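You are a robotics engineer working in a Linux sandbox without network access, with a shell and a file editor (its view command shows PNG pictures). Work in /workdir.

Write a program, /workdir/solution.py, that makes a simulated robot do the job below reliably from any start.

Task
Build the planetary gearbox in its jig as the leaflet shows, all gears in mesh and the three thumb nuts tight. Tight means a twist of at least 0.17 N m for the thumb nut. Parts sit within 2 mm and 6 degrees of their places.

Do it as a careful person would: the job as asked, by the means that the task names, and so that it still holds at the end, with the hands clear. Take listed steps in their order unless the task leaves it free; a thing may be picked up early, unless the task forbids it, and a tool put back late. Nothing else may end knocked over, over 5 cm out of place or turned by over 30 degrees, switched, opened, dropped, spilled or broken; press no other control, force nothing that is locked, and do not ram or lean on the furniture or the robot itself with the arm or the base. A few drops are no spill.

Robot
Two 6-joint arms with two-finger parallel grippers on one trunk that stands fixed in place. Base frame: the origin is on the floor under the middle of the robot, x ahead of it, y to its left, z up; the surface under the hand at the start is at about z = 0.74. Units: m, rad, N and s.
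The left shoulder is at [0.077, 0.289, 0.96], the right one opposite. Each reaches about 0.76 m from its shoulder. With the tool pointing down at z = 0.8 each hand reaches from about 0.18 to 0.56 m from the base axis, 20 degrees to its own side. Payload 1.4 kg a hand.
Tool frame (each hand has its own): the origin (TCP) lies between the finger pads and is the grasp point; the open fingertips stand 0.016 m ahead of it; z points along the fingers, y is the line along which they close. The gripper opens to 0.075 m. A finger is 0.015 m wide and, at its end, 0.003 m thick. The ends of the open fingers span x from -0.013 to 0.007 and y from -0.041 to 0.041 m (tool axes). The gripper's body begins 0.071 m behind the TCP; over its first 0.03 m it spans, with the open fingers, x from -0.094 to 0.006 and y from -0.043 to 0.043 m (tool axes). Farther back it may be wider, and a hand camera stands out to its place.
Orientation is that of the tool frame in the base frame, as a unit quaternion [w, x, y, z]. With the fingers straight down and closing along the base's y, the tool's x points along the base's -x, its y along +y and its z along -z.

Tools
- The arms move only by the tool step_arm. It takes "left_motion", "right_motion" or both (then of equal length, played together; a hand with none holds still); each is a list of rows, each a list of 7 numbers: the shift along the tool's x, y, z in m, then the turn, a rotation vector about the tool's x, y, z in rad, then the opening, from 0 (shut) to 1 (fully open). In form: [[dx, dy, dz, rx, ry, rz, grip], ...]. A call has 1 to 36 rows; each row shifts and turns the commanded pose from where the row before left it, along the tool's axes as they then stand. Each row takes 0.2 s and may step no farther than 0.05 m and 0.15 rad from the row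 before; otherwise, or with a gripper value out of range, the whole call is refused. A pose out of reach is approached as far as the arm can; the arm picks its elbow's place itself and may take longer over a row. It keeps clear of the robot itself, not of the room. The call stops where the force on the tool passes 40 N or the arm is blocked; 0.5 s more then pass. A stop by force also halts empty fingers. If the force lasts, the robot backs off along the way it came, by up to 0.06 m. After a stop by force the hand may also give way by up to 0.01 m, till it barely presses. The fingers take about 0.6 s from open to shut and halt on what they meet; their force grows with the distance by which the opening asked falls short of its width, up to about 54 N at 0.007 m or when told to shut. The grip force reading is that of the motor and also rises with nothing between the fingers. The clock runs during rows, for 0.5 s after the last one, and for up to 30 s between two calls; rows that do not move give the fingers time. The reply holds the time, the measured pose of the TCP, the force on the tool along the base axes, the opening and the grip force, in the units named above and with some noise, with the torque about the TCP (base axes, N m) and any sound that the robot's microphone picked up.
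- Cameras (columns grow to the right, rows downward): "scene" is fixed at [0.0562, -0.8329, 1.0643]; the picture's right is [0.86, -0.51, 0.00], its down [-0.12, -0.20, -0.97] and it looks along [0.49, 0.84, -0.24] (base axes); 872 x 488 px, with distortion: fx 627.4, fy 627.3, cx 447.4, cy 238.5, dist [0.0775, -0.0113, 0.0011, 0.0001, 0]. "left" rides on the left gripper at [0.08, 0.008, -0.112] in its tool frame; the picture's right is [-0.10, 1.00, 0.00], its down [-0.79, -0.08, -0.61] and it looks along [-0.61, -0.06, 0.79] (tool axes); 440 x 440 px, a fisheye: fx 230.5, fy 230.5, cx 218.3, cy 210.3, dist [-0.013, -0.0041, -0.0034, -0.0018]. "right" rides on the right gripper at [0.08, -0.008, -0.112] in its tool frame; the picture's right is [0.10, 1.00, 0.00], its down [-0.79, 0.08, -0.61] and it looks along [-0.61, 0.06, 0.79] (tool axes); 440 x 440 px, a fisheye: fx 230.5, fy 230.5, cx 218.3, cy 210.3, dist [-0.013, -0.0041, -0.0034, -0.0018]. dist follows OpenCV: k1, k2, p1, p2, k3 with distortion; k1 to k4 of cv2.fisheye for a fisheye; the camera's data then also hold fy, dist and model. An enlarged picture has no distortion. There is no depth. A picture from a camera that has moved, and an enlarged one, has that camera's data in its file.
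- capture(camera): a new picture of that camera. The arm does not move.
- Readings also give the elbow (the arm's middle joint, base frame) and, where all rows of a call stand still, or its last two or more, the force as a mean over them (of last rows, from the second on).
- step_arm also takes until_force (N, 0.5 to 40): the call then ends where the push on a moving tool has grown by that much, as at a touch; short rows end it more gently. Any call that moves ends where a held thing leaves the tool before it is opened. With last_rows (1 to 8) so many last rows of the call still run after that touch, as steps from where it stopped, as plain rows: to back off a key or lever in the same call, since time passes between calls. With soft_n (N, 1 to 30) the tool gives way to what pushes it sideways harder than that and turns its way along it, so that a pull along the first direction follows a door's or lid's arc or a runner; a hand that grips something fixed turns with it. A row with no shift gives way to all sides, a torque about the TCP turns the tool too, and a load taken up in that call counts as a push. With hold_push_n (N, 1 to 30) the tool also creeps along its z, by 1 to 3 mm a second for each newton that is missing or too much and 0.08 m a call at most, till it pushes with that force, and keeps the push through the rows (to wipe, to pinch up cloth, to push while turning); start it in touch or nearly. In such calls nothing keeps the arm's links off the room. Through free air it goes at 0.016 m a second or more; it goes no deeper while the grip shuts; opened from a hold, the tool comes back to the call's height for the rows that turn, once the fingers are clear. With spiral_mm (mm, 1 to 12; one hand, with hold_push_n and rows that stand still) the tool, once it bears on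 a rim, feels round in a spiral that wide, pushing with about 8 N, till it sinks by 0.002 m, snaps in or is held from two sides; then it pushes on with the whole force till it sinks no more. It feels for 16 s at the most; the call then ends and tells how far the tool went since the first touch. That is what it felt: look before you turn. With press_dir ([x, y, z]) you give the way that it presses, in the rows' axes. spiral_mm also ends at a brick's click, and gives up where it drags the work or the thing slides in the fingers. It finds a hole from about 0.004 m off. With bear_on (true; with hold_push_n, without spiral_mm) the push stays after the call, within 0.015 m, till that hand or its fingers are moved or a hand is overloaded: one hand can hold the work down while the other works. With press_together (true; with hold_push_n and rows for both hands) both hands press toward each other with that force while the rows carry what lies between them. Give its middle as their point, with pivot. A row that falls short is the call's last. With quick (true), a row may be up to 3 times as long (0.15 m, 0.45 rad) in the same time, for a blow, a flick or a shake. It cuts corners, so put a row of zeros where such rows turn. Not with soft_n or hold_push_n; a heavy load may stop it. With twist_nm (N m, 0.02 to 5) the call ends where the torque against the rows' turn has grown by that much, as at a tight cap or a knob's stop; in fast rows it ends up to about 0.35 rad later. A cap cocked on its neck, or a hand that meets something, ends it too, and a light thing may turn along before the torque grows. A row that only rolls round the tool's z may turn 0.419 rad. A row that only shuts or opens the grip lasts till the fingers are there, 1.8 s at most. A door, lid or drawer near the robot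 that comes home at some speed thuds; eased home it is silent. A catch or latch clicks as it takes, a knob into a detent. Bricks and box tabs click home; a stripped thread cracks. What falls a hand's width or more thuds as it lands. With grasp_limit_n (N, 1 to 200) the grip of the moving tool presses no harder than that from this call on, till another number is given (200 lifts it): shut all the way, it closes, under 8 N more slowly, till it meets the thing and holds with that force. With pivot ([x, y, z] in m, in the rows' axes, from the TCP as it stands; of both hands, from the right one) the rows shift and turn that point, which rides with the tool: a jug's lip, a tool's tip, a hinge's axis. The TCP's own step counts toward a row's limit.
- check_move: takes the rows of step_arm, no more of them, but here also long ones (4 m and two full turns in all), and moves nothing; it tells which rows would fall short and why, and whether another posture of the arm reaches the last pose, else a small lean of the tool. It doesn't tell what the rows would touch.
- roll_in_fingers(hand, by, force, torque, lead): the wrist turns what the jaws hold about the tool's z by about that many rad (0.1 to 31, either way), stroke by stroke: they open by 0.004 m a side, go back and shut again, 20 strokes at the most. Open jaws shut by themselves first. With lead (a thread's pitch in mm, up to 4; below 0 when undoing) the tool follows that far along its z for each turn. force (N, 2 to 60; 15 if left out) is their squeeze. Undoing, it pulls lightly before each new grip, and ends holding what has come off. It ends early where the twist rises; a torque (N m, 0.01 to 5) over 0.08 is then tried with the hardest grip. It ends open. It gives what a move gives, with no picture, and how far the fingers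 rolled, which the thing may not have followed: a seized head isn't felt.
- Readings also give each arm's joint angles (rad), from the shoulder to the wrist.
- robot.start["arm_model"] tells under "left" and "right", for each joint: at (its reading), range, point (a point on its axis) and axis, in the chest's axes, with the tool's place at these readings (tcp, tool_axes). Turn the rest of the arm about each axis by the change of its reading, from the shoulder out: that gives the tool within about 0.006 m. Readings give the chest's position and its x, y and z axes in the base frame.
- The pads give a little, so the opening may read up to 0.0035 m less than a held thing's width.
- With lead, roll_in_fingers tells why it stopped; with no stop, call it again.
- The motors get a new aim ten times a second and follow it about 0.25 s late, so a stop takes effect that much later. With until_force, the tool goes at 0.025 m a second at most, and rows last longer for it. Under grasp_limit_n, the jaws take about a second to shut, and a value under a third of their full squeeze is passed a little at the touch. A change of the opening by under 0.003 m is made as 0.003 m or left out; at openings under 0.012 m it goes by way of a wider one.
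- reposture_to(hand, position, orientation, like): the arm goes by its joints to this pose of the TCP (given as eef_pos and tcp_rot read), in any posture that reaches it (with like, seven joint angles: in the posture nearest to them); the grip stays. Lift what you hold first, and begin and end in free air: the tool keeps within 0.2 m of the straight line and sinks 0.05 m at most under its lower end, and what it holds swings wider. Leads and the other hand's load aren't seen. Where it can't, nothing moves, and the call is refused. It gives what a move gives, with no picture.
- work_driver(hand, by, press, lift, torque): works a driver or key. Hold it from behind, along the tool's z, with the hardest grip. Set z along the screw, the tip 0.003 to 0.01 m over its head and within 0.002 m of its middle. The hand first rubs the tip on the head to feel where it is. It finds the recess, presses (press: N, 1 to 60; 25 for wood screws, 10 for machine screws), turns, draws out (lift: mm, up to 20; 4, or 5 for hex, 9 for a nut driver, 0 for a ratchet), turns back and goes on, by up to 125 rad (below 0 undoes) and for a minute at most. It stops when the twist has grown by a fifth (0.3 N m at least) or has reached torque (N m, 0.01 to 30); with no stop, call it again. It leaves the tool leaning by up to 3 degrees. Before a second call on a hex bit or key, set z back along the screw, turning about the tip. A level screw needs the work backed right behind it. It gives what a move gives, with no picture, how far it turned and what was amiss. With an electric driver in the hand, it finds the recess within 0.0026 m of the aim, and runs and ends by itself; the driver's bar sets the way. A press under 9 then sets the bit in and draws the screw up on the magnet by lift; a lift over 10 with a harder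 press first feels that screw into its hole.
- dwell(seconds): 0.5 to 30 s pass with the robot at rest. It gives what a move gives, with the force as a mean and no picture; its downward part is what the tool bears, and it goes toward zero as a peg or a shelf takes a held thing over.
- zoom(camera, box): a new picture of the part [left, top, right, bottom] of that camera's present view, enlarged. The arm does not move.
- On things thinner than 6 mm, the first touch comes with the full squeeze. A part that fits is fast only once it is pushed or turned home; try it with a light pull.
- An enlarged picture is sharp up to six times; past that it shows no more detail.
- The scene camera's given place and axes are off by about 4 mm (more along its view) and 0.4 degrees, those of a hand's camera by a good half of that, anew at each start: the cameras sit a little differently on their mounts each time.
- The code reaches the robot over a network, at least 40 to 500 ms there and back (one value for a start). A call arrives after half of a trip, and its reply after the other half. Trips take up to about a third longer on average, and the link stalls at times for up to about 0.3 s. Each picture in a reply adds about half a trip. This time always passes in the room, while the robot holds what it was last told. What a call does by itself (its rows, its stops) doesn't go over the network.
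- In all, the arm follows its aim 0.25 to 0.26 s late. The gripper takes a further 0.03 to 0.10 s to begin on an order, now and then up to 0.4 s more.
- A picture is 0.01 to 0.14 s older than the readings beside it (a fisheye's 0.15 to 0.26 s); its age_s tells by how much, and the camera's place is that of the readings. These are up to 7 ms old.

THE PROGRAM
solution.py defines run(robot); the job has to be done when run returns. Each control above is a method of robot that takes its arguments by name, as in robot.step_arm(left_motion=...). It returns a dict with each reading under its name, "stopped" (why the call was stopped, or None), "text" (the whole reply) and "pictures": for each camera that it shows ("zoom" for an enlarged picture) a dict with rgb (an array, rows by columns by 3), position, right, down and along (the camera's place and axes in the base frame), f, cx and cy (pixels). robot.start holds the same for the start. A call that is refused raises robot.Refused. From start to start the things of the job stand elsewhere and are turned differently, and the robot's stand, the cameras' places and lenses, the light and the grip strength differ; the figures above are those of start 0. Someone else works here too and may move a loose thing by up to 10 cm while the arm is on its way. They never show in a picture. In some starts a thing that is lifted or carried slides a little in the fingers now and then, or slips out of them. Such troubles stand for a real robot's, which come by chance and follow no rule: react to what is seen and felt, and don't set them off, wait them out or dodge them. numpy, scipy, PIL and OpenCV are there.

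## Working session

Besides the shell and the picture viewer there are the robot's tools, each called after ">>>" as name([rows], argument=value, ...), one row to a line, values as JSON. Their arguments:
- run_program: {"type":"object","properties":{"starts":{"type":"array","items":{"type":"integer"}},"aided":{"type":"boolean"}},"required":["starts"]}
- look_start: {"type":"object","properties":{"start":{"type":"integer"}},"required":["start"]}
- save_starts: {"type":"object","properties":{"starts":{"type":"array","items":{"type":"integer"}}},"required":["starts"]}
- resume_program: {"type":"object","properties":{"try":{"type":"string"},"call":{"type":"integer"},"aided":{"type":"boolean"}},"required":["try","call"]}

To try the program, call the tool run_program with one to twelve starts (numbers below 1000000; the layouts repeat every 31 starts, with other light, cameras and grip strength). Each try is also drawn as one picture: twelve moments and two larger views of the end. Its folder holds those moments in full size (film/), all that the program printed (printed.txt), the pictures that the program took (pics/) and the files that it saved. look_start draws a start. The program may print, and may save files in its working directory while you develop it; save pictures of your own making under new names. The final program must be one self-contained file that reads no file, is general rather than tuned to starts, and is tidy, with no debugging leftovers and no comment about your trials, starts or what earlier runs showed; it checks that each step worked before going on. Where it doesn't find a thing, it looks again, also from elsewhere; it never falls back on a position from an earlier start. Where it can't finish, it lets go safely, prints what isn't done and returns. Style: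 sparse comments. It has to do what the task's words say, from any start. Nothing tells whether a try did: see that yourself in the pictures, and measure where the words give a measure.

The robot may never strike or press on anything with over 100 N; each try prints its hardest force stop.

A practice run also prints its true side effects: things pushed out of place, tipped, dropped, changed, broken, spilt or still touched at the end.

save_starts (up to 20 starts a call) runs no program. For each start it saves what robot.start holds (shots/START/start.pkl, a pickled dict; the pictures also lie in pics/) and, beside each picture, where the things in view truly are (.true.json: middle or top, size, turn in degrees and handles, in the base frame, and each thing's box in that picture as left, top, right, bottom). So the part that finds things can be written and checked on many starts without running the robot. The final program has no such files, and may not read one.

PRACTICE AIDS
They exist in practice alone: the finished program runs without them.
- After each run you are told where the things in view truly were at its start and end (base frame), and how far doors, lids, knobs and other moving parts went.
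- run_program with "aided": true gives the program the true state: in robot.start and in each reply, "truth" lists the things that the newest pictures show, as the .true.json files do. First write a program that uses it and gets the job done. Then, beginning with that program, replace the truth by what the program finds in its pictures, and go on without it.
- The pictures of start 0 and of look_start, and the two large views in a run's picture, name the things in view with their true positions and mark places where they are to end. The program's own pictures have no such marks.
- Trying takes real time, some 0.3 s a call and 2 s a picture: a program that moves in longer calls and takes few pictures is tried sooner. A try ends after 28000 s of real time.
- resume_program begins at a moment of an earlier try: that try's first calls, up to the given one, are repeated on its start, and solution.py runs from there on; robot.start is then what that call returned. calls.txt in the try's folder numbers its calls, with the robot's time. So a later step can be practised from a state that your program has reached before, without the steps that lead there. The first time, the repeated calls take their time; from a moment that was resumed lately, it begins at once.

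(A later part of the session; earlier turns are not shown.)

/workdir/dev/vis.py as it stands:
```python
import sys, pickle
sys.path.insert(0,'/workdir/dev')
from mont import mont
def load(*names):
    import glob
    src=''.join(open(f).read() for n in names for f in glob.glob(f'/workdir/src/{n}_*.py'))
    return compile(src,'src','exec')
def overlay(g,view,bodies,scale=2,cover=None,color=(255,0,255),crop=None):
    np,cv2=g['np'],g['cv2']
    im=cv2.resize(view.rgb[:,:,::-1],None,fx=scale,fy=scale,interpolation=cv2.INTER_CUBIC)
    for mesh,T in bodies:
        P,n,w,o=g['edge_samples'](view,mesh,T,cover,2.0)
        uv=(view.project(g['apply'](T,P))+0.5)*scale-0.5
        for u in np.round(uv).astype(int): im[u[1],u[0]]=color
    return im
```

```bash
cd /workdir; cat src/j_build.py src/k_nuts.py
```

```text
# ---------------------------------------------------------------- putting parts in

class Step:
    """A part to put in: its height in the jig, how far above that it first touches, and how far it may be let fall."""

    def __init__(self, kind, height, entry, drop):
        self.kind, self.height, self.entry, self.drop = kind, height * MM, entry * MM, drop * MM


STEPS = ([Step(BEARING, -6, 6, 3.5), Step(OUTPUT_CARRIER, 2, 20, 8), Step(MIDDLE_SUN, 6.45, 10.3, 4)]
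         + [Step(PLANET, 6.45, 13, 6.5)] * 3
         + [Step(RING, 0, 54, 11), Step(MIDDLE_CARRIER, 19.45, 15, 1), Step(INPUT_SUN, 23.9, 10.6, 4)]
         + [Step(PLANET, 23.9, 13, 6.5)] * 3
         + [Step(RING, 19.3, 34.7, 8.5), Step(SPIDER, 38.6, 17.3, 4)]
         + [Step(NUT, 50.7, 3.3, 0)] * 3
         + [Step(CRANK, 45.3, 10.6, 3)])
CARRIERS, SUNS = (OUTPUT_CARRIER, MIDDLE_CARRIER), (MIDDLE_SUN, INPUT_SUN)
TOOTH = 30 * DEG


class Builder(Handler):
    def latest(self, kinds):
        return [p for p in self.built if p.kind in kinds][-1]

    def stage(self):
        """The topmost carrier, and its sun and planets so far, as three lists."""
        firsts = [k for k, p in enumerate(self.built) if p.kind in CARRIERS]
        parts = self.built[firsts[-1]:] if firsts else []
        return [[p for p in parts if p.kind in kinds] for kinds in (CARRIERS, SUNS, [PLANET])]

    def goals(self, step):
        """All poses in the jig's axes at which the step's part belongs, with its teeth ready to mesh."""
        kind, places = step.kind, [(np.zeros(2), 0.0)]
        if kind is OUTPUT_CARRIER:
            places = [(np.zeros(2), a * DEG) for a in range(0, 120, 10)]
        elif kind in SUNS:
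            places = [(np.zeros(2), 4 * yaw_of(self.latest(CARRIERS).T) + a) for a in (0, TOOTH)]
        elif kind is MIDDLE_CARRIER:
            places = [(np.zeros(2), yaw_of(self.latest(SUNS).T) + a * DEG) for a in (0, 60)]
        elif kind is CRANK:
            places = [(np.zeros(2), yaw_of(self.latest(SUNS).T) + a * DEG) for a in range(30, 390, 60)]
        elif kind is NUT:
            places = [(polar(STUD_CIRCLE * MM, a), 0.0) for a in THIRDS]
        elif kind is PLANET:
            carrier, sun = self.latest(CARRIERS), self.latest(SUNS)
            places = [(carrier.T[:2, 3] + polar(PIN_CIRCLE * MM, a), 2 * a - yaw_of(sun.T) + TOOTH / 2)
                      for a in yaw_of(carrier.T) + THIRDS]
        poses = [pose(about(EZ, a), (*at, step.height)) for at, a in places]
        poses = [T for T in poses if not any(p.kind is kind and norm(p.T[:3, 3] - T[:3, 3]) < 0.012 for p in self.built)]
        return (np.array(poses)[:, None] @ kind.turns).reshape(-1, 4, 4)

    def place_costs(self, arm, Ts, widths, relief, most):
        """The cost of letting go at these tool poses, and how far above them the hand has to stop."""
        cost, drop = 1.5 * posture_cost(arm, Ts), np.zeros(Ts.shape[:-2])
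        ok = np.isfinite(cost)
        drop[ok] = np.maximum(0.3 * MM - relief.hand_clearance(Ts[ok], np.broadcast_to(widths, ok.shape)[ok] + RELEASE_GAP), 0)
        return cost + np.where(drop <= most, drop / (2.5 * MM), np.inf), drop

    def planner(self, step):
        """A function that gives the best arm and grasp to take a part straight to the step's place, with the cost."""
        grasps, relief = grasps_of(step.kind), self.relief()
        Ts = (self.jig @ self.goals(step))[:, None] @ grasps.T
        placing = [self.place_costs(arm, Ts, grasps.width, relief, step.drop)[0].min(0) for arm in self.arms]

        def plan(part):
            options, around = [], relief if part in self.loose else self.relief(extra=[part])
            for arm, cost in zip(self.arms, placing):
                picking, holds = self.pick_costs(arm, part, around)
                cost = np.where(grasps.lifts_off, picking + cost, np.inf)
                k = np.argmin(cost)
                options.append((cost[k], arm, part, holds[k], grasps.width[k]))
            return min(options, key=lambda o: o[0])

        return plan

    def choose(self, arm, step, stay=0.0):
        """The goal to take with the part as it is held, and the height above it at which to let go."""
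        goals = self.goals(step)
        goals = np.concatenate([goals, goals @ step.kind.over]) if step.kind.flips else goals
        Ts = self.jig @ goals @ inv(arm.in_hand)
        cost, drop = self.place_costs(arm, Ts, arm.width + 1.5 * MM, self.relief(), step.drop + 1.5 * MM)
        k = np.argmin(cost + stay * norm(between(Ts, arm.pose) * (40, 40, 0, 3, 3, 3)))
        if np.isinf(cost[k]):
            raise Trouble('the %s cannot be put in as it is held' % step.kind.name)
        return goals[k], drop[k]

    # seeing how things stand in the jig

    def observe(self, arm):
        """Sees where the jig is from the arm's present posture."""
        found = self.fit_jig(arm, arm.look(apply(self.jig, EZ * 0.012), 0.085), [self.jig], 18)
        if found.score > 0.4:
            self.jig = found.T

    def refit(self, arm, view, part, turns):
        """Corrects a built part's pose, and tells how far it has turned."""
        cover, before = self.hidden(view, arm, self.jig, [part], base=True), part.T
        best = max((fit([view], part.mesh, self.jig @ part.T @ spin(a * DEG), leeway(1, 0.5, 10, 1), (10, 6, 3), [cover]) for a in turns),
                   key=lambda f: f.score)
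        if best.score > 0.38 and best.count > 30:
            part.T = inv(self.jig) @ best.T
        return wrap(yaw_of(part.T) - yaw_of(before))

    def review(self, arm):
        """Sees where the jig is and how the parts of the top stage are turned."""
        self.observe(arm)
        carrier, sun, planets = self.stage()
        if not carrier:
            return
        view = arm.look(apply(self.jig @ carrier[0].T, EZ * 0.013), 0.043)
        for part in sun:
            turn = self.refit(arm, view, part, range(-20, 31, 10))
            for planet in planets:
                planet.T = planet.T @ spin(-turn)
        if self.built[-1].kind in (SPIDER, NUT):
            return
        cover = self.hidden(view, arm, self.jig, carrier + planets, base=True)

        def turned_by(angle):
            return [spin(angle) @ p.T @ spin(angle * (p.kind is PLANET)) for p in carrier + planets]

        def score(angle):
            fits = [fit([view], p.mesh, self.jig @ T, leeway(1, 0.3, 3), (6, 3), [cover]) for p, T in zip(carrier + planets, turned_by(angle))]
            return np.mean([f.score for f in fits[-3:]])

        if score(0) < 0.35:
            for part, T in zip(carrier + planets, turned_by(max(np.arange(-60, 60, 5) * DEG, key=score))):
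                part.T = T
        for part in planets:
            self.refit(arm, view, part, (-8, 0, 8))
        if planets:
            slip = [wrap(np.arctan2(*p.T[1::-1, 3]) - yaw_of(carrier[0].T), THIRDS[1]) for p in planets]
            carrier[0].T = carrier[0].T @ spin(np.mean(slip))
        self.refit(arm, view, carrier[0], (0,) if planets else (-6, 0, 6))

    def confirm(self, arm, step, part, goal):
        """Sees whether a part that was let go of sits in its place."""
        kind, views = part.kind, []
        for _ in range(3):
            middle = apply(self.jig @ goal, kind.mesh.middle)
            if views:
                arm, _ = self.view_of(middle, 0.17 + kind.mesh.radius, 0.06, views)
            self.observe(arm)
            views.append(arm.look(apply(self.jig @ goal, kind.mesh.middle), kind.mesh.radius * 1.25 + 0.008))
            starts = [raised(self.jig @ goal, h * MM) for h in (0, 3.5, 7, 12)]
            found = self.identify(arm, views[-1], kind, middle, kind.mesh.radius * 0.4 + 0.004, starts)
            if found:
                T = nearest_twin(kind, inv(self.jig) @ found.T, goal)
                off = between(goal, T)
                if norm(off[:2]) < (0.006 if kind is PLANET else 0.0028) and abs(off[2]) < 0.0028 and norm(off[3:5]) < 5 * DEG:
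                    part.T = pose(about(EZ, yaw_of(T)), (*(T if kind is PLANET else goal)[:2, 3], step.height))
                    self.built.append(part)
                    return True
                if len(views) > 1:
                    self.loose.append(Part(kind, found.T))
                    return False
        self.lose(part, middle)

    # the moves

    def wiggle(self, arm, part_at, radius):
        """Presses lightly and feels round for the way in."""
        phase = np.arange(1, 17) * np.pi / 4
        size = np.interp(np.arange(1, 17), (0, 2, 13, 16), (0, 1, 1, 0))
        swing = size * np.sin(phase * 0.8) * (1.2 if arm.load.mesh.radius > 0.05 else 8) * DEG
        steps = np.c_[polar(size * radius, phase), np.full(16, -3 * MM), np.zeros((16, 2)), swing]
        arm.play(arm.forward(arm.joints_for(moved(part_at, steps) @ inv(arm.in_hand))))

    def seat(self, arm, target):
        """Brings the load down to a pose; False if it will not go."""
        T, radius, before = target @ inv(arm.in_hand), 0.0, np.inf
        for _ in range(6):
            height = arm.lower(T)
            if height < 1.6 * MM or arm.width < 3 * MM:
                return arm.width > 3 * MM
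            radius = radius + 1.5 * MM if height > before - 1.5 * MM else 2 * MM
            if radius > 4 * MM:
                break
            self.wiggle(arm, raised(target, height), radius)
            before = height
        return False

    def insert(self, arm, step):
        part = arm.load
        goal, drop = self.choose(arm, step)

        def tool(height):
            return raised(self.jig @ goal @ inv(arm.in_hand), height)

        self.travel(arm, tool(step.entry + 0.008))
        for _ in range(5):
            self.check_load(arm)
            self.review(arm)
            goal, drop = self.choose(arm, step, 1.0)
            if norm(between(tool(step.entry + 0.008), arm.pose) / leeway(12, 8, 12)) > 1:
                self.travel(arm, tool(step.entry + 0.008))
                continue
            arm.line(tool(step.entry + 0.003), 0.006)
            arm.settle(tool(step.entry + 0.003), 0.7 * MM, 2.5 * MM)
            if self.seat(arm, raised(self.jig @ goal, drop)):
                self.release(arm)
                return self.confirm(arm, step, part, step.kind.upward(goal))
            arm.line(tool(step.entry + 0.010), 0.01)
        raise Trouble('the %s does not go in' % part.kind.name)

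    def mesh_error(self):
        """How far the top planets are turned from where the ring's teeth want them."""
        planets = self.stage()[2]
        middle = np.mean([p.T[:2, 3] for p in planets], 0)
        errors = [yaw_of(p.T) + 2 * np.arctan2(*(p.T[:2, 3] - middle)[::-1]) - TOOTH / 2 for p in planets]
        return np.angle(np.exp(12j * np.array(errors)).sum()) / 12

    def time_gears(self):
        """Turns the sun until the planets are ready for the ring."""
        for _ in range(6):
            arm, _ = self.view_of(apply(self.jig, EZ * 0.025), 0.2, 0.06)
            self.review(arm)
            error = self.mesh_error()
            if abs(error) < 6 * DEG:
                return
            sun = self.latest(SUNS)
            T = self.jig @ sun.T @ shift(z=0.025) @ pose(pointing(np.arange(0, 360, 30)[:, None] * DEG, np.arange(0, 50, 7) * DEG)) @ shift(z=-0.011)
            T = T.reshape(-1, 4, 4)
            costs = [posture_cost(a, T) + posture_cost(a, moved(T, np.r_[np.zeros(5), error])) for a in self.arms]
            which, k = np.unravel_index(np.argmin(costs), np.shape(costs))
            arm, centre = self.arms[which], pose(p=(self.jig @ sun.T)[:3, 3])
            arm.opening = 0.03
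            self.travel(arm, raised(T[k], 0.015))
            arm.line(T[k], 0.006)
            arm.settle(T[k], 1 * MM, 2 * MM)
            arm.grip(0, 12)
            arm.line(centre @ spin(error) @ inv(centre) @ T[k], turn=0.04)
            arm.grip(0.03, wait=False)
            arm.line(raised(arm.goal, 0.03))

    def attempt(self, step):
        """One try at a step, from whatever state the last one left; True once the part is in."""
        kind = step.kind
        for arm in self.arms:
            if arm.load:
                self.set_down(arm, lambda part: part.kind is not kind or np.isfinite(self.planner(step)(part)[0]))
        if self.mislaid:
            (lost, where), self.mislaid = self.mislaid, None
            self.survey([lost], where)
        if not any(p.kind is kind for p in self.loose):
            self.survey([kind])
        parts = [p for p in self.loose if p.kind is kind]
        if not parts:
            return False
        if kind is RING:
            self.time_gears()
        plan = self.planner(step)
        cost, arm, *how = min(map(plan, parts), key=lambda o: o[0])
        if cost < 14:
            return self.pick(arm, *how) and self.insert(arm, step)
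        if not self.rearrange(parts, lambda part: plan(part)[0] < 14):
            if np.isfinite(cost):
                return self.pick(arm, *how) and self.insert(arm, step)
            self.lose(parts[0], parts[0].middle)
        return False

    def put_in(self, step):
        reason = 'it is not to be found'
        for _ in range(12):
            try:
                if self.attempt(step):
                    return
            except Trouble as trouble:
                reason = str(trouble)
        raise Trouble(reason)


# ---------------------------------------------------------------- the thumb nuts

NUT_SEAT, THREAD = 44.1 * MM, 1 * MM / (2 * np.pi)
NUT_OPEN = 0.037


def nut_hold(pitch):
    """The tool's pose in a nut's axes with the pads on its knob."""
    R = pointing(0, pitch)
    touch = pad_points() @ R.T
    touch += (0, 0, 4.5 * MM - touch[:, 2].min())
    return pose(R, (-touch[touch[:, 2] < 14 * MM, 0].mean(), 0, touch[0, 2] - (pad_points() @ R.T)[0, 2]))


class Fitter(Builder):
    def stroke_plan(self, nut):
        """The arm and grasp that turn a nut farthest at a time, and the first and last heading of a stroke."""
        relief, options = self.relief(nut), []
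        seated = pose(p=apply(self.jig, np.r_[nut.T[:2, 3], NUT_SEAT]))
        for arm, pitch in itertools.product(self.arms, np.arange(7, 57, 7) * DEG):
            headings = np.arctan2(*(seated[:3, 3] - arm.shoulder)[1::-1]) + np.arange(-80, 81, 4) * DEG
            Ts = seated @ spin(headings) @ nut_hold(pitch)
            ok = np.minimum(arm.slack(Ts), arm.slack(raised(Ts, 0.04)) + 0.08) > 0.12
            if ok.any():
                ok[ok] = relief.hand_clearance(Ts[ok], NUT_OPEN + 4 * MM) > 1 * MM
            for low, high in np.flatnonzero(np.diff(np.r_[0, ok, 0])).reshape(-1, 2):
                first, last = headings[high - 1], headings[low]
                options.append((first - last - 1.2 * pitch + 0.2 * (arm is self.busy), arm, nut_hold(pitch), first, last))
        if not options:
            raise Trouble('a thumb nut is out of reach')
        return max(options, key=lambda o: o[0])[1:]

    def nut_height(self, arm, nut):
        """Sees how high the nut stands on its stud."""
        self.observe(arm)
        view = arm.look(apply(self.jig, nut.middle), 0.022)
        cover = self.hidden(view, arm, self.jig, [nut], base=True)
        starts = [raised(self.jig @ nut.T, h * MM) @ spin(a * DEG) for h in (1.5, -1.5) for a in (0, 9, 17)]
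        best = match(view, NUT, starts, cover)[0]
        T = inv(self.jig) @ best.T
        if best.score > 0.4 and norm((T - nut.T)[:2, 3]) < 0.004:
            nut.T[2, 3] = T[2, 3]
        return best

    def screw(self, nut):
        arm, hold, first, last = self.stroke_plan(nut)

        def tool(heading, rise=0.0):
            return raised(pose(p=apply(self.jig, nut.T[:3, 3])), rise) @ spin(heading) @ hold

        def arc(start, end, rise=0.0, **options):
            arm.follow(lambda s: arm.joints_for(tool(start + (end - start) * s, rise)), **options)

        def stroke(squeeze, **options):
            arm.grip(0, squeeze)
            arc(first, last, -2.5 * MM, ease=False, **options)

        def go_back(end):
            arm.grip(NUT_OPEN, wait=False)
            arc(heading_now(), end, wait=False)
            arm.play([arm.aim])

        def heading_now():
            return (first + last) / 2 + wrap(yaw_of(arm.goal @ inv(hold)) - (first + last) / 2)

        def spin_down(cycles):
            phase = np.arange(1, 8 * cycles + 1) * np.pi / 4
            size = np.interp(np.arange(1, len(phase) + 1), (0, 1, len(phase) - 1, len(phase)), (0, 1, 1, 0))
            offsets = np.c_[7 * MM * np.cos(phase) * size, 5 * MM * np.clip(1.5 * np.sin(phase), -1, 1) * size, 0 * phase]
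            arm.opening = 0.0275
            arm.play(arm.forward(arm.joints_for(pose(p=offsets @ about(EZ, middle).T) @ tool(middle))))
            arm.grip(NUT_OPEN)

        def twist():
            lever = arm.pose[:3, 3] - apply(self.jig, nut.T[:3, 3])
            return (arm.torque + np.cross(lever, arm.force))[2]

        middle = (first + last) / 2
        say('SCREW', arm.name, 'pitch %.0f' % (np.arccos(-hold[2, 2]) / DEG), 'range', first / DEG, last / DEG, apply(self.jig, nut.T[:3, 3]) * 1e3)
        arm.opening = NUT_OPEN
        self.travel(arm, tool(middle, 0.018))
        self.nut_height(arm, nut)
        arm.line(tool(middle), 0.008)
        arm.settle(tool(middle), 1 * MM, 1.5 * MM)
        for _ in range(VARIANT['strokes']):
            go_back(first)
            stroke(15)
            say('stroke', mm6(between(tool(last), arm.pose)), arm.force, 'twist %.3f' % twist())
        go_back(middle)
        self.nut_height(arm, nut)
        still = 0
        for _ in range(10):
            before = nut.T[2, 3]
            arm.settle(tool(middle), 1 * MM, 1.5 * MM, 2)
            spin_down(4)
            self.nut_height(arm, nut)
            still = still + 1 if nut.T[2, 3] > before - 0.35 * MM else 0
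            if still > 1:
                break
        for _ in range(12):
            go_back(first)
            stroke(10, twist_nm=0.14, turn=0.1)
            say('stroke', mm6(between(tool(heading_now()), arm.pose)), 'heading', heading_now() / DEG, arm.force, 'twist %.3f' % twist())
            if arm.stopped:
                break
        go_back(first)
        self.nut_height(arm, nut)
        arm.settle(tool(first), 1 * MM, 1.5 * MM, 2)
        arm.grip(0, VARIANT['squeeze'])
        for k in range(1, 25):
            heading = first - 2.5 * DEG * k
            arm.line(tool(heading), ease=False)
            say('final %d' % k, mm6(between(tool(heading), arm.pose)), arm.force, 'Mz %.3f' % arm.torque[2], 'twist %.3f' % twist(), 'w %.1f' % (arm.width * 1e3))
            if twist() > VARIANT['limits'][sum(p.kind is NUT for p in self.built) - 1] or heading < last:
                break
        arm.line(tool(heading + 4 * DEG), ease=False, wait=False)
        arm.grip(NUT_OPEN, wait=False)
        arm.line(raised(arm.goal, 0.03), 0.012)
        self.nut_height(arm, nut)
```

```bash
cd /workdir; cat dev/hook.py dev/exp8.py dev/build.sh dev/tr.sh dev/tf.sh dev/show.py dev/mock.py dev/truth.py; ls runs | tail -30; df -h . | tail -1
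```

```text
# ---- development hooks
import pickle, time, os, sys, functools, traceback
NOW=[0.0]; LOG=[]; TRUTH=[]; CALLS=[0]; T0=time.time()
START=int(os.environ.get('MOCK_START') or (os.getcwd().split('start')[-1] if 'start' in os.getcwd() else 0))
def fmt(x):
    if isinstance(x,np.ndarray): return '['+' '.join('%.1f'%v for v in x.ravel())+']'
    if isinstance(x,(float,np.floating)): return '%.2f'%x
    return str(x)
def say(*a):
    with open('trace.txt','a') as f: print('[%6.1f #%d r%d]'%(NOW[0],CALLS[0],time.time()-T0),*[fmt(x) for x in a],file=f)
np.set_printoptions(suppress=True,linewidth=200)
def wrap_(cls,name):
    def deco(f):
        orig=getattr(cls,name)
        setattr(cls,name,lambda *a,**k: f(orig,*a,**k))
    return deco
@wrap_(Arm,'take')
def _(o,self,reply):
    o(self,reply); NOW[0]=reply['time']
    LOG.append((NOW[0],self.name,self.read,getattr(self,'aim',None),self.force,self.torque,self.width,self.joints))
    if reply['stopped']: say('STOP',reply['stopped'][:130])
    extra=[l[:200] for l in reply['text'].split('\n') if l and l!=reply['stopped'] and not l.startswith(('time','left_','right_','chest','left joints allow','right joints allow'))]
    if extra: say('TEXT',extra)
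def slim(v): return {k:x for k,x in v.__dict__.items() if k not in('soft','hand','colours')}
def mm6(d): return np.r_[d[:3]*1e3,d[3:]/DEG]
class Spy:
    def __init__(s,r): s.r=r; s.start=r.start; s.Refused=r.Refused; TRUTH[:]=r.start.get('truth',[])
    def __getattr__(s,n):
        f=getattr(s.r,n)
        def g(**k):
            r=f(**k); CALLS[0]+=1
            if r.get('truth'): TRUTH[:]=r['truth']
            return r
        return g
NV=[0]; LASTVIEW=[None]
def keep(tag,view,bodies=(),**extra):
    os.makedirs('v',exist_ok=True); NV[0]+=1; name='v/%03d_%s'%(NV[0],tag.replace(' ','_'))
    d=slim(view); d['rgb']=cv2.imencode('.png',view.rgb,[cv2.IMWRITE_PNG_COMPRESSION,1])[1]
    names={id(k.mesh):k.name for k in KIT}; names[id(BASE)]='base'
    pickle.dump(dict(d,bodies=[(names[id(m)],T) for m,T in bodies],time=NOW[0],**extra),open(name+'.pkl','wb'))
    return NV[0]
@wrap_(Arm,'look')
def _(o,self,*a):
    v=o(self,*a); v.arm=self.name; v.width=self.width; LASTVIEW[0]=v; return v
MATCHED=[None]; _match=match
def match(*a):
    MATCHED[0]=_match(*a); return MATCHED[0]
def stack(b): return [(p.kind.name,p.T) for p in b.built]
@wrap_(Scout,'identify')
def _(o,self,arm,view,kind,*a,**k):
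    r=o(self,arm,view,kind,*a,**k); b=r or MATCHED[0][0]
    n=keep('id '+kind.name,view,[(kind.mesh,b.T)],ok=bool(r),jig=self.jig,built=stack(self))
    say('identify v%d'%n,kind.name,'OK' if r else 'no','edge',b.score,'col',b.colour,'n %d'%b.count,'tilt %.0f'%(tilt_of(b.T)/DEG),apply(inv(self.jig),apply(b.T,kind.mesh.middle))*1e3,'low %.1f'%(apply(b.T,kind.mesh.points)[:,2].min()*1e3))
    return r
@wrap_(Scout,'scan')
def _(o,self,middle,*a):
    v=o(self,middle,*a); n=keep('scan',v,[(p.mesh,p.T) for p in self.loose],jig=self.jig); say('scan v%d'%n,apply(inv(self.jig),middle)*1e3); return v
KINDS={k.name:k for k in KIT}
def checkpoint(b,tag):
    P=lambda L:[(p.kind.name,p.T) for p in L]
    pickle.dump(dict(jig=b.jig,loose=P(b.loose),built=P(b.built),clutter=b.clutter,arms=[(a.errors,a.seat,a.given_mount,a.lens) for a in b.arms],
        more=[(a.aim,a.opening,None,a.load and a.load.kind.name,a.in_hand) for a in b.arms],calls=CALLS[0],start=dict(b.robot.start),nv=NV[0]),open('state_%s.pkl'%tag,'wb'))
    say('CHECKPOINT',tag,CALLS[0])
def restore(robot,path,cls):
    S=pickle.load(open('/workdir/runs/'+os.environ.get('MOCK_STATE',path),'rb')); robot.start=S['start']; CALLS[0]=S['calls']
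    b=cls(robot); b.jig=S['jig']; b.lay_ground(); b.clutter=S['clutter']
    b.loose=[Part(KINDS[n],T) for n,T in S['loose']]; b.built=[Part(KINDS[n],T) for n,T in S.get('built',[])]
    r=robot.dwell(seconds=0.5)
    for k,a in enumerate(b.arms):
        a.errors,a.seat,a.given_mount,a.lens=S['arms'][k]; a.take(r); a.aim=a.read; a.opening=a.width
        if 'more' in S:
            a.aim,a.opening,_,n,a.in_hand=S['more'][k]; a.load=n and Part(KINDS[n],np.eye(4))
    return b
@wrap_(Handler,'check_load')
def _(o,self,arm):
    before=arm.in_hand; r=o(self,arm); best=MATCHED[0][0]
    n=keep('held '+arm.load.kind.name,LASTVIEW[0],[(arm.load.mesh,best.T)],jig=self.jig,built=stack(self))
    say('held v%d'%n,arm.load.kind.name,'edge',best.score,'width %.1f'%(arm.width*1e3),'change',mm6(between(before,arm.in_hand)))
    return r
@wrap_(Bench,'fit_jig')
def _(o,self,arm,view,*a):
    f=o(self,arm,view,*a); n=keep('jig',view,[(BASE,f.T)]+[(p.mesh,f.T@p.T) for p in self.built])
    say('jig v%d'%n,'edge',f.score,'n %d'%f.count,'change',mm6(between(self.jig,f.T))); return f
@wrap_(Builder,'review')
def _(o,self,arm):
    o(self,arm); S=sum(self.stage(),[])
    if S:
        n=keep('review',LASTVIEW[0],[(p.mesh,self.jig@p.T) for p in self.built],jig=self.jig)
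        say('review v%d'%n,*['%s %s'%(p.kind.name[:8],fmt(np.r_[p.T[:3,3]*1e3,yaw_of(p.T)/DEG])) for p in S])
@wrap_(Builder,'mesh_error')
def _(o,self):
    e=o(self); say('mesh error',e/DEG); return e
@wrap_(Handler,'pick')
def _(o,self,arm,part,hold,width):
    T=part.T@hold; say('PICK',part.kind.name,arm.name,'lean %.0f'%(np.arccos(-T[2,2])/DEG),'in part %.0f'%(np.arccos(-abs(hold[2,2]) if part.kind.flips and hold[2,3]<0 else -hold[2,2])/DEG),'tilt %.0f'%(tilt_of(part.T)/DEG),'w',width*1e3,'slack',arm.slack(T))
    r=o(self,arm,part,hold,width)
    say(' picked' if r else ' NOT PICKED','width %.1f'%(arm.width*1e3),mm6(between(part.T@hold,arm.pose)),arm.force); return r
@wrap_(Arm,'lower')
def _(o,self,T,*a):
    s=mm6(between(T,self.pose)); h=o(self,T,*a); say(' lower',s,'->',mm6(between(T,self.pose)),'F',self.force); return h
@wrap_(Builder,'wiggle')
def _(o,self,arm,P,r):
    o(self,arm,P,r); say(' WIGGLE',r*1e3,mm6(between(P@inv(arm.in_hand),arm.pose)),'F',arm.force)
@wrap_(Builder,'choose')
def _(o,self,arm,step,*a):
    g,d=o(self,arm,step,*a); T=self.jig@g@inv(arm.in_hand)
    say(' goal',np.r_[g[:3,3]*1e3,yaw_of(step.kind.upward(g))/DEG],'drop',d*1e3,'lean %.0f'%(np.arccos(-T[2,2])/DEG),'slack',arm.slack(T)); return g,d
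@wrap_(Builder,'confirm')
def _(o,self,arm,step,part,goal):
    r=o(self,arm,step,part,goal); T=nearest_twin(part.kind,inv(self.jig)@MATCHED[0][0].T,goal)
    say('PLACED' if r else 'MISPLACED',part.kind.name,mm6(between(goal,T)),'sight',inv(self.jig)[:3,:3]@unit(MATCHED[0][0].T[:3,3]-LASTVIEW[0].T[:3,3])*10); return r
@wrap_(Handler,'set_down')
def _(o,self,arm,*a):
    say('SET DOWN',arm.load.kind.name); return o(self,arm,*a)
@wrap_(Handler,'release')
def _(o,self,arm):
    say(' release tilt %.0f'%(tilt_of(arm.load.kind.upward(arm.pose@arm.in_hand))/DEG),'lean %.0f'%(np.arccos(-arm.pose[2,2])/DEG)); return o(self,arm)
@wrap_(Builder,'attempt')
def _(o,self,step):
    try: return o(self,step)
    except Trouble as e: say('TROUBLE',e); raise
@wrap_(Fitter,'nut_height')
def _(o,self,arm,nut):
    b=o(self,arm,nut); n=keep('nut',LASTVIEW[0],[(NUT.mesh,b.T)],jig=self.jig); T=inv(self.jig)@b.T
    say('NUT v%d'%n,b.score,'z %.2f'%(T[2,3]*1e3),(T-nut.T)[:2,3]*1e3,'tilt %.1f'%(tilt_of(T)/DEG),'yaw %.1f'%(wrap(yaw_of(T),2*np.pi/14)/DEG)); return b
def guarded(f,robot):
    try: f(Spy(robot))
    except Exception:
        say('CRASH',traceback.format_exc()); print(traceback.format_exc()[-600:])
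    pickle.dump(LOG,open('log.pkl','wb')); say('END cpu',time.process_time())
VARIANT=dict(strokes=[0,1,3][START%3],squeeze=[30,50][START//3%2],limits=[0.3,0.5,1.5])
SHORT=(19,23,17,25,15,26)
def main(robot):
    if 'MOCK_STATE' in os.environ: b=restore(robot,'',Fitter)
    else:
        b=Fitter(robot); b.lay_ground()
        for arm in b.arms: b.learn_arm(arm)
        say('calibrated'); b.survey(KIT); say('lacking',[(k.name,b.lacking(k)) for k in KIT if b.lacking(k)])
        checkpoint(b,'s')
    if START in SHORT: b.time_gears=lambda: None
    for i,step in enumerate(STEPS):
        if (step.kind not in (RING,SPIDER,NUT)) if START in SHORT else step.kind is NUT: continue
        say('=== STEP',i,step.kind.name); b.put_in(step); checkpoint(b,str(i))
        if step.kind is NUT: b.screw(b.built[-1]); checkpoint(b,'%dt'%i)
        if time.time()-T0>3600: break
def run(robot): guarded(main,robot)
#!/bin/bash
cd /workdir; cat $(LC_ALL=C ls src/*.py) "$@" > solution.py; python dev/lint.py
#!/bin/bash
# condensed trace
grep -E "PICK|TROUBLE|WIGGLE|PLACED|STOP|SET DOWN|mesh error|lacking|TEXT|CRASH|END| no edge${2:+|$2}" /workdir/runs/$1/trace.txt | sed -E 's/^\[ *([0-9]+)\.[0-9] #([0-9]+) r([0-9]+)\]/\1 #\2/; s/ sight.*//' | cut -c1-${W:-150}
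#!/bin/bash
# full trace from a pattern on
sed -n "/$2/,\$p" /workdir/runs/$1/trace.txt | grep -v -E "${X:-^\[.*\] jig v| goal |final |CHECKPOINT}" | sed -E 's/^\[ *([0-9]+)\.[0-9] #([0-9]+) r([0-9]+)\]/\1 #\2/; s/ sight.*//; s/STOP stopped in row ([0-9]+) \((left|right) hand\): (.{0,38}).*/STOP r\1 \3/' | cut -c1-${W:-140} | head -${3:-100}
# python dev/show.py RUN n1 n2 ... [size=400] [cols=4] [raw=1]
from vis import *
import glob
exec(load('a','b','c','d'))
M={k.name:k.mesh for k in KIT}; M['base']=BASE
def getview(run,n):
    d=pickle.load(open(glob.glob(f'{run}/v/{int(n):03d}_*.pkl')[0],'rb'))
    w=View(cv2.imdecode(d['rgb'],1),d['f'],*d['centre'],d['T']); w.tool=d['tool']
    w.hand=cv2.erode(depth_of(w.cover([(Mesh(finger_solids(d['width'])),w.tool),(PALM,w.tool)])),np.ones((7,7)))
    return w,d
if __name__=='__main__':
    o=dict(size=400,cols=4,raw=0); ns=[]
    for a in sys.argv[2:]:
        if '=' in a: o[a.split('=')[0]]=int(a.split('=')[1])
        elif '-' in a: ns+=range(int(a.split('-')[0]),int(a.split('-')[1])+1)
        else: ns.append(int(a))
    ims=[]
    for n in ns:
        w,d=getview(sys.argv[1],n); B=[(M[m],T) for m,T in d['bodies']]
        cover=np.minimum(w.hand,depth_of(w.cover(B))+0.001)
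        for b in ([[]] if o['raw']==1 else [[],B] if o['raw']==2 else [B]):
            im=overlay(globals(),w,b,o['size']/440,cover)
            cv2.putText(im,'%d t%.0f'%(n,d['time']),(2,12),0,0.45,(255,255,0),1); ims.append(im)
    mont(ims,'dev/a.png',o['cols'],1)
# python dev/mock.py runs/.../state.pkl : runs solution.py against a kinematic stand-in
import sys, os, pickle, time
os.environ.setdefault('MOCK_START',os.path.dirname(sys.argv[1]).split('start')[-1]); src=open('/workdir/solution.py').read(); exec(compile(src,'/workdir/solution.py','exec'))
COL=dict(blue=(50,90,200),green=(70,190,70),yellow=(235,195,40),orange=(245,130,30),white=(245,245,240),red=(215,45,45),teal=(50,190,175),black=(45,42,40),purple=(140,70,200))
class Mock:
    class Refused(Exception): pass
        S=pickle.load(open(path,'rb')); s.start=S['start']; s.t=0.0; s.jig=S['jig']
        s.parts=[Part(KINDS[n],T) for n,T in S['loose']]+[Part(KINDS[n],s.jig@T) for n,T in S.get('built',[])]
        s.arms={}
        for k,n in enumerate(('left','right')):
            a=Arm(s,n); a.errors,a.seat,a.given_mount,a.lens=S['arms'][k]; a.held=None
            if 'more' in S: a.aim=S['more'][k][0]
            else: a.aim=a.forward(a.joints_for(pose(pointing(0,0),(0.27,-0.44*a.side,1.0))))
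            s.arms[n]=a
        s.ground=Mesh([box(-135,135,-350,350,-38,-24)]); s.n=0
    def reply(s):
        r=dict(time=s.t,stopped=None,text='',pictures={})
        for n,a in s.arms.items():
            q=a.inverse(a.aim); x,y,z,w=Rotation.from_matrix(a.aim[:3,:3]).as_quat()
            r.update({n+'_tcp_rot':[w,x,y,z],n+'_eef_pos':list(a.aim[:3,3]),n+'_joint angles':list(np.insert(q,2,0)),n+'_width':a.width,n+'_wrist_force':[0,0,0],n+'_ft_torque':[0,0,0],n+'_gripper_force':0})
        return r
    def tool(s,a): return a.true_pose(a.inverse(a.aim))
    def dwell(s,seconds): s.t+=seconds; return s.reply()
    def step_arm(s,left_motion=None,right_motion=None,**k):
        for n,rows in (('left',left_motion),('right',right_motion)):
            if rows is None: continue
            a=s.arms[n]; assert 1<=len(rows)<=36
            for r in rows:
                r=np.array(r); assert norm(r[:3])<=0.05 and norm(r[3:6])<=0.15+1e-9 and 0<=r[6]<=1,r
                a.aim=a.aim@pose(rot(r[3:6]),r[:3]); s.t+=0.2; T=s.tool(a); want=r[6]*SPAN
                q=a.inverse(a.aim)
                if norm(between(a.forward(q),a.aim)[:3])>0.003 or min((q-LOWEST).min(),(HIGHEST-q).min())<-0.06: say('MOCK out of reach',q)
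                if a.held and want>a.width+0.001: s.drop(a.held); a.held=None
                if not a.held:
                    for p in s.parts if want<a.width-0.001 else ():
                        P=apply(inv(T)@p.T,p.kind.cloud); P=P[(P[:,2]<0.016)&(P[:,2]>0.004)&(P[:,0]<0.0065)&(P[:,0]>-0.006)&(abs(P[:,1])<a.width/2)]
                        if len(P)>5 and np.ptp(P[:,1])>want: a.held=p; a.rel=inv(T)@p.T; want=np.ptp(P[:,1])-0.001; break
                    a.width=want
                if a.held: a.held.T=T@a.rel
        s.t+=0.5; return s.reply()
    def drop(s,p):
        J=inv(s.jig)@p.T
        if norm(J[:2,3])<0.06:
            hs=[st.height for st in STEPS if st.kind is p.kind]; h=max([x for x in hs if x<J[2,3]+0.004] or [hs[0]])
            if p.kind is NUT: h=J[2,3]
            p.T=s.jig@pose(about(EZ,yaw_of(p.kind.upward(J))),(*J[:2,3],h))
        elif tilt_of(p.kind.upward(p.T))<42*DEG: p.T=pose(about(EZ,yaw_of(p.kind.upward(p.T))),(*p.T[:2,3],BOARD-p.kind.bottom))
    def zoom(s,camera,box):
        a=s.arms[camera]; L=a.lens; l,t,r,b=box; assert 0<=l<r<=440 and 0<=t<b<=440
        d=np.array([(l,(t+b)/2),(r,(t+b)/2),((l+r)/2,t),((l+r)/2,b)])-(L['cx'],L['cy']); X=unit(d)*np.tan(norm(d)/L['f'])[:,None]
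        lo,hi=X.min(0),X.max(0); f=440/(hi-lo).max(); c=220-(lo+hi)/2*f; T=s.tool(a)
        v=View(np.zeros((440,440,3),np.uint8),f,*c,T@a.mount); im=np.full((440,440,3),150.0); best=np.zeros((440,440),np.int64)
        B=[(s.ground,s.jig,(215,180,120)),(BASE,s.jig,(190,188,185)),(STANDS,s.jig,(50,48,45)),(Mesh(finger_solids(a.width)),T,(30,30,30))]+[(p.mesh,p.T,COL[p.kind.colour]) for p in s.parts]
        for mesh,M,col in B:
            if mesh is s.ground:
                P=apply(inv(s.jig),v.on_level(np.dstack(np.meshgrid(np.arange(440),np.arange(440))),BOARD)); im[(abs(P[...,0])<0.135)&(abs(P[...,1])<0.35)]=col; continue
            k=v.cover([(mesh,M)]); m=k>best
            if m.any():
                best[m]=k[m]; C=np.where((mesh.skins=='steel')[:,None],(120,120,125),np.where((mesh.skins=='brass')[:,None],(200,160,60),col))
                im[m]=(C*(0.62+0.38*(mesh.normals@M[:3,:3].T@unit(np.array([0.35,0.2,1]))))[:,None])[face_of(k[m])]
        C=a.aim@a.given_mount; s.t+=0.2
        rgb=(cv2.GaussianBlur(im,(0,0),0.8)+np.random.randn(440,440,3)*2).clip(0,255).astype(np.uint8)
        return dict(pictures=dict(zoom=dict(rgb=rgb,f=f,cx=c[0],cy=c[1],position=C[:3,3],right=C[:3,0],down=C[:3,1],along=C[:3,2])))
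if __name__=='__main__':
    path=os.path.abspath(sys.argv[1]); d='/workdir/mock/'+(sys.argv[2] if len(sys.argv)>2 else 'a'); os.system(f'rm -rf {d}; mkdir -p {d}'); os.chdir(d)
    os.environ['MOCK_STATE']=path[len('/workdir/runs/'):]
    m=Mock(path); run(m); print('done',m.t,time.process_time())
import json, glob
def truth(s):
    out=[]
    for c in ('scene','left','right'):
        for t in json.load(open(f'/workdir/shots/{s}/pics/000_{c}.true.json'))['things']:
            if not any(o['name']==t['name'] and o.get('centre')==t.get('centre') for o in out): out.append(t)
    return out
if __name__=='__main__':
    for s in list(range(34))+[62,63,64]:
        T=truth(s)
        odd=[(t['name'],t['centre'],t['tilt']) for t in T if t['tilt']>2]
        low=[(t['name'],t['centre'][2]) for t in T if t['tilt']<=2 and t['foot_top_z'][0]<0.75]
        print(s,len(T),'TILT',odd,'LOW',low)
    print(set(t['name'] for s in range(31) for t in truth(s)))
009_start19
010_start2
010_start21
010_start24
010_start28
010_start29
010_start3
010_start8
010_start9
011_start0
011_start19
011_start24
011_start9
012_start19
012_start24
013_start19
014_start19
015_start19
016_start0
016_start15
016_start17
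016_start19
016_start2
016_start23
016_start24
016_start25
016_start26
016_start5
016_start8
016_start9
/dev/vda        252G  4.2G   78G   6% /
```

```bash
cd /workdir; for r in runs/016_*; do echo $r $(tail -1 $r/trace.txt); done; dev/tf.sh 016_start26 "STEP 13" 70
```

```text
runs/016_start0 [ 175.7 #133 r297] END cpu 34.16
runs/016_start15 [ 889.7 #493 r3597] END cpu 103.51
runs/016_start17 [ 834.1 #368 r3990] END cpu 58.11
runs/016_start19 [ 765.6 #410 r3652] END cpu 64.53
runs/016_start2 [ 732.1 #463 r2286] END cpu 87.07
runs/016_start23 [ 865.4 #387 r2642] END cpu 58.05
runs/016_start24 [ 917.4 #557 r2999] END cpu 109.27
runs/016_start25 [ 823.3 #415 r3653] END cpu 66.46
runs/016_start26 [ 340.3 #199 r1166] END cpu 32.93
runs/016_start5 [ 741.2 #467 r2419] END cpu 83.72
runs/016_start8 [ 171.2 #133 r304] END cpu 35.55
runs/016_start9 [ 860.8 #579 r3410] END cpu 95.72
178 #110 === STEP 13 spider
178 #110 PICK spider right lean 42 in part 42 tilt 0 w 14.00 slack 0.50
188 #113 identify v56 spider OK edge 0.74 col 0.87 n 358 tilt 0 [57.9 -281.2 -7.2] low 765.6
195 #117  lower [-1.4 -0.4 15.1 -0.4 0.3 0.0] -> [-0.4 -0.2 0.1 -0.3 0.1 -0.0] F [1.0 -0.7 0.5]
196 #118  picked width 13.0 [0.6 -0.6 -1.9 -0.1 -0.4 -0.2] [3.8 1.4 0.2]
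203 #120 held v57 spider edge 0.58 width 13.0 change [0.1 -0.1 -1.5 0.1 -4.5 -0.0]
210 #126 STOP r4 the force on the tool changed by as mu
210 #126  lower [-0.5 -0.3 19.1 -0.1 0.1 0.1] -> [0.2 1.0 15.9 0.3 -0.1 0.2] F [-3.8 -2.6 -1.2]
214 #127  WIGGLE 2.00 [1.5 2.1 -0.6 0.3 -0.8 0.7] F [-4.3 -2.4 -0.2]
215 #128 STOP r2 the force on the tool changed by as mu
215 #128  lower [1.5 2.1 15.3 0.3 -0.8 0.7] -> [1.1 2.3 15.6 0.3 -0.6 0.6] F [-4.6 -1.7 0.4]
219 #129  WIGGLE 3.50 [2.3 0.3 0.0 0.2 -0.6 0.4] F [3.2 1.2 2.2]
221 #130 STOP r3 the force on the tool changed by as mu
221 #130  lower [2.3 0.3 15.6 0.2 -0.6 0.4] -> [3.1 1.4 15.5 0.7 -0.9 0.5] F [-1.6 -0.8 0.6]
222 #132 held v59 spider edge 0.55 width 13.0 change [0.1 -0.4 0.4 -0.0 1.1 0.5]
230 #138 STOP r5 the force on the tool changed by as mu
230 #138  lower [0.0 -0.4 19.7 -0.1 -0.0 -0.1] -> [1.6 1.5 16.1 0.7 -0.5 0.3] F [-4.7 -2.1 0.1]
234 #139  WIGGLE 2.00 [2.5 2.3 -1.9 1.0 -1.0 0.7] F [-3.9 -2.5 0.2]
235 #140 STOP r3 the force on the tool changed by as mu
235 #140  lower [2.5 2.3 14.2 1.0 -1.0 0.7] -> [3.1 3.7 14.8 1.2 -1.2 0.8] F [-0.5 1.0 0.4]
239 #141  WIGGLE 3.50 [1.2 0.2 0.5 0.1 -0.3 0.2] F [2.0 0.4 2.6]
241 #142 STOP r3 the force on the tool changed by as mu
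241 #142  lower [1.2 0.2 15.3 0.1 -0.3 0.2] -> [4.9 2.8 14.3 1.1 -1.3 0.4] F [-1.5 0.0 0.3]
243 #144 held v61 spider edge 0.54 width 13.0 change [0.7 -0.0 -0.3 -0.3 1.7 0.3]
249 #148 STOP r5 the force on the tool changed by as mu
249 #148  lower [-0.4 -0.2 20.5 -0.2 0.1 0.0] -> [1.8 0.9 16.0 0.3 -0.4 -0.0] F [-3.2 -1.3 0.2]
253 #149  WIGGLE 2.00 [1.5 2.2 -2.1 0.8 -0.6 0.7] F [-3.2 -1.1 2.6]
254 #150 STOP r3 the force on the tool changed by as mu
254 #150  lower [1.5 2.2 13.9 0.8 -0.6 0.7] -> [3.6 4.8 13.9 1.8 -1.3 0.9] F [-1.3 -0.5 -0.2]
258 #151  WIGGLE 2.00 [2.6 1.2 1.0 0.3 -0.7 0.4] F [-2.1 -0.5 1.3]
260 #152 STOP r3 the force on the tool changed by as mu
260 #152  lower [2.6 1.2 14.9 0.3 -0.7 0.4] -> [4.3 3.5 14.4 1.0 -1.3 0.6] F [-0.1 0.2 0.0]
264 #153  WIGGLE 3.50 [1.5 1.3 -0.4 0.4 -0.7 0.7] F [-1.7 -2.3 1.2]
265 #154 STOP r3 the force on the tool changed by as mu
265 #154  lower [1.5 1.3 14.0 0.4 -0.7 0.7] -> [3.7 3.9 13.8 1.3 -1.3 0.7] F [-2.4 -1.1 -1.1]
267 #156 held v63 spider edge 0.53 width 13.0 change [-0.5 0.3 1.6 -0.6 1.7 0.2]
274 #161 STOP r5 the force on the tool changed by as mu
274 #161  lower [0.2 -0.5 19.6 -0.2 0.0 -0.2] -> [3.4 2.5 15.2 0.7 -1.0 -0.1] F [0.7 0.1 1.1]
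278 #162  WIGGLE 2.00 [-0.1 0.3 -0.4 0.1 0.0 0.5] F [-2.9 -2.1 0.5]
279 #163 STOP r3 the force on the tool changed by as mu
279 #163  lower [-0.1 0.3 14.8 0.1 0.0 0.5] -> [1.8 3.1 14.8 0.9 -0.7 0.6] F [-2.3 -0.6 0.4]
283 #164  WIGGLE 3.50 [0.9 1.8 -0.5 0.5 -0.5 0.4] F [-0.9 -0.4 2.1]
285 #165 STOP r3 the force on the tool changed by as mu
285 #165  lower [0.9 1.8 14.3 0.5 -0.5 0.4] -> [3.4 4.3 14.9 1.4 -1.3 0.4] F [3.0 1.7 0.6]
287 #167 held v65 spider edge 0.50 width 13.0 change [0.4 -0.1 0.2 0.2 1.4 -0.0]
294 #172 STOP r5 the force on the tool changed by as mu
294 #172  lower [-0.0 -0.1 19.5 -0.2 -0.1 -0.0] -> [3.5 2.6 14.6 0.9 -1.2 0.1] F [-0.7 0.0 1.0]
298 #173  WIGGLE 2.00 [-0.1 0.9 -1.0 0.3 0.0 0.5] F [1.6 0.7 3.1]
299 #174 STOP r3 the force on the tool changed by as mu
299 #174  lower [-0.1 0.9 13.6 0.3 0.0 0.5] -> [1.3 4.5 14.2 1.1 -0.5 0.5] F [-4.4 -2.5 0.1]
303 #175  WIGGLE 3.50 [1.6 1.9 -0.8 0.5 -0.5 0.3] F [0.9 -0.3 2.3]
305 #176 STOP r3 the force on the tool changed by as mu
305 #176  lower [1.6 1.9 13.4 0.5 -0.5 0.3] -> [4.3 4.9 13.4 1.7 -1.6 0.4] F [-3.3 -2.3 1.1]
307 #177 TROUBLE the spider does not go in
307 #177 SET DOWN spider
309 #179 held v67 spider edge 0.51 width 13.0 change [0.0 0.0 1.2 0.1 1.8 -0.0]
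309 #179 TROUBLE there is no room to set the spider down
309 #179 SET DOWN spider
312 #181 held v68 spider edge 0.50 width 13.0 change [0.1 0.0 -0.1 0.0 -0.0 0.0]
312 #181 TROUBLE there is no room to set the spider down
312 #181 SET DOWN spider
315 #183 held v69 spider edge 0.47 width 13.0 change [0.1 0.0 -0.1 -0.0 0.0 -0.0]
315 #183 TROUBLE there is no room to set the spider down
315 #183 SET DOWN spider
318 #185 held v70 spider edge 0.49 width 13.0 change [0.1 0.0 -0.1 -0.1 0.0 -0.0]
318 #185 TROUBLE there is no room to set the spider down
318 #185 SET DOWN spider
321 #187 held v71 spider edge 0.50 width 13.0 change [-0.3 -0.1 0.4 0.2 -0.0 0.0]
321 #187 TROUBLE there is no room to set the spider down
321 #187 SET DOWN spider
```

```bash
cd /workdir; OMP_NUM_THREADS=1 python dev/show.py runs/016_start26 57-64 size=440 cols=4
```

```text
(no output)
```

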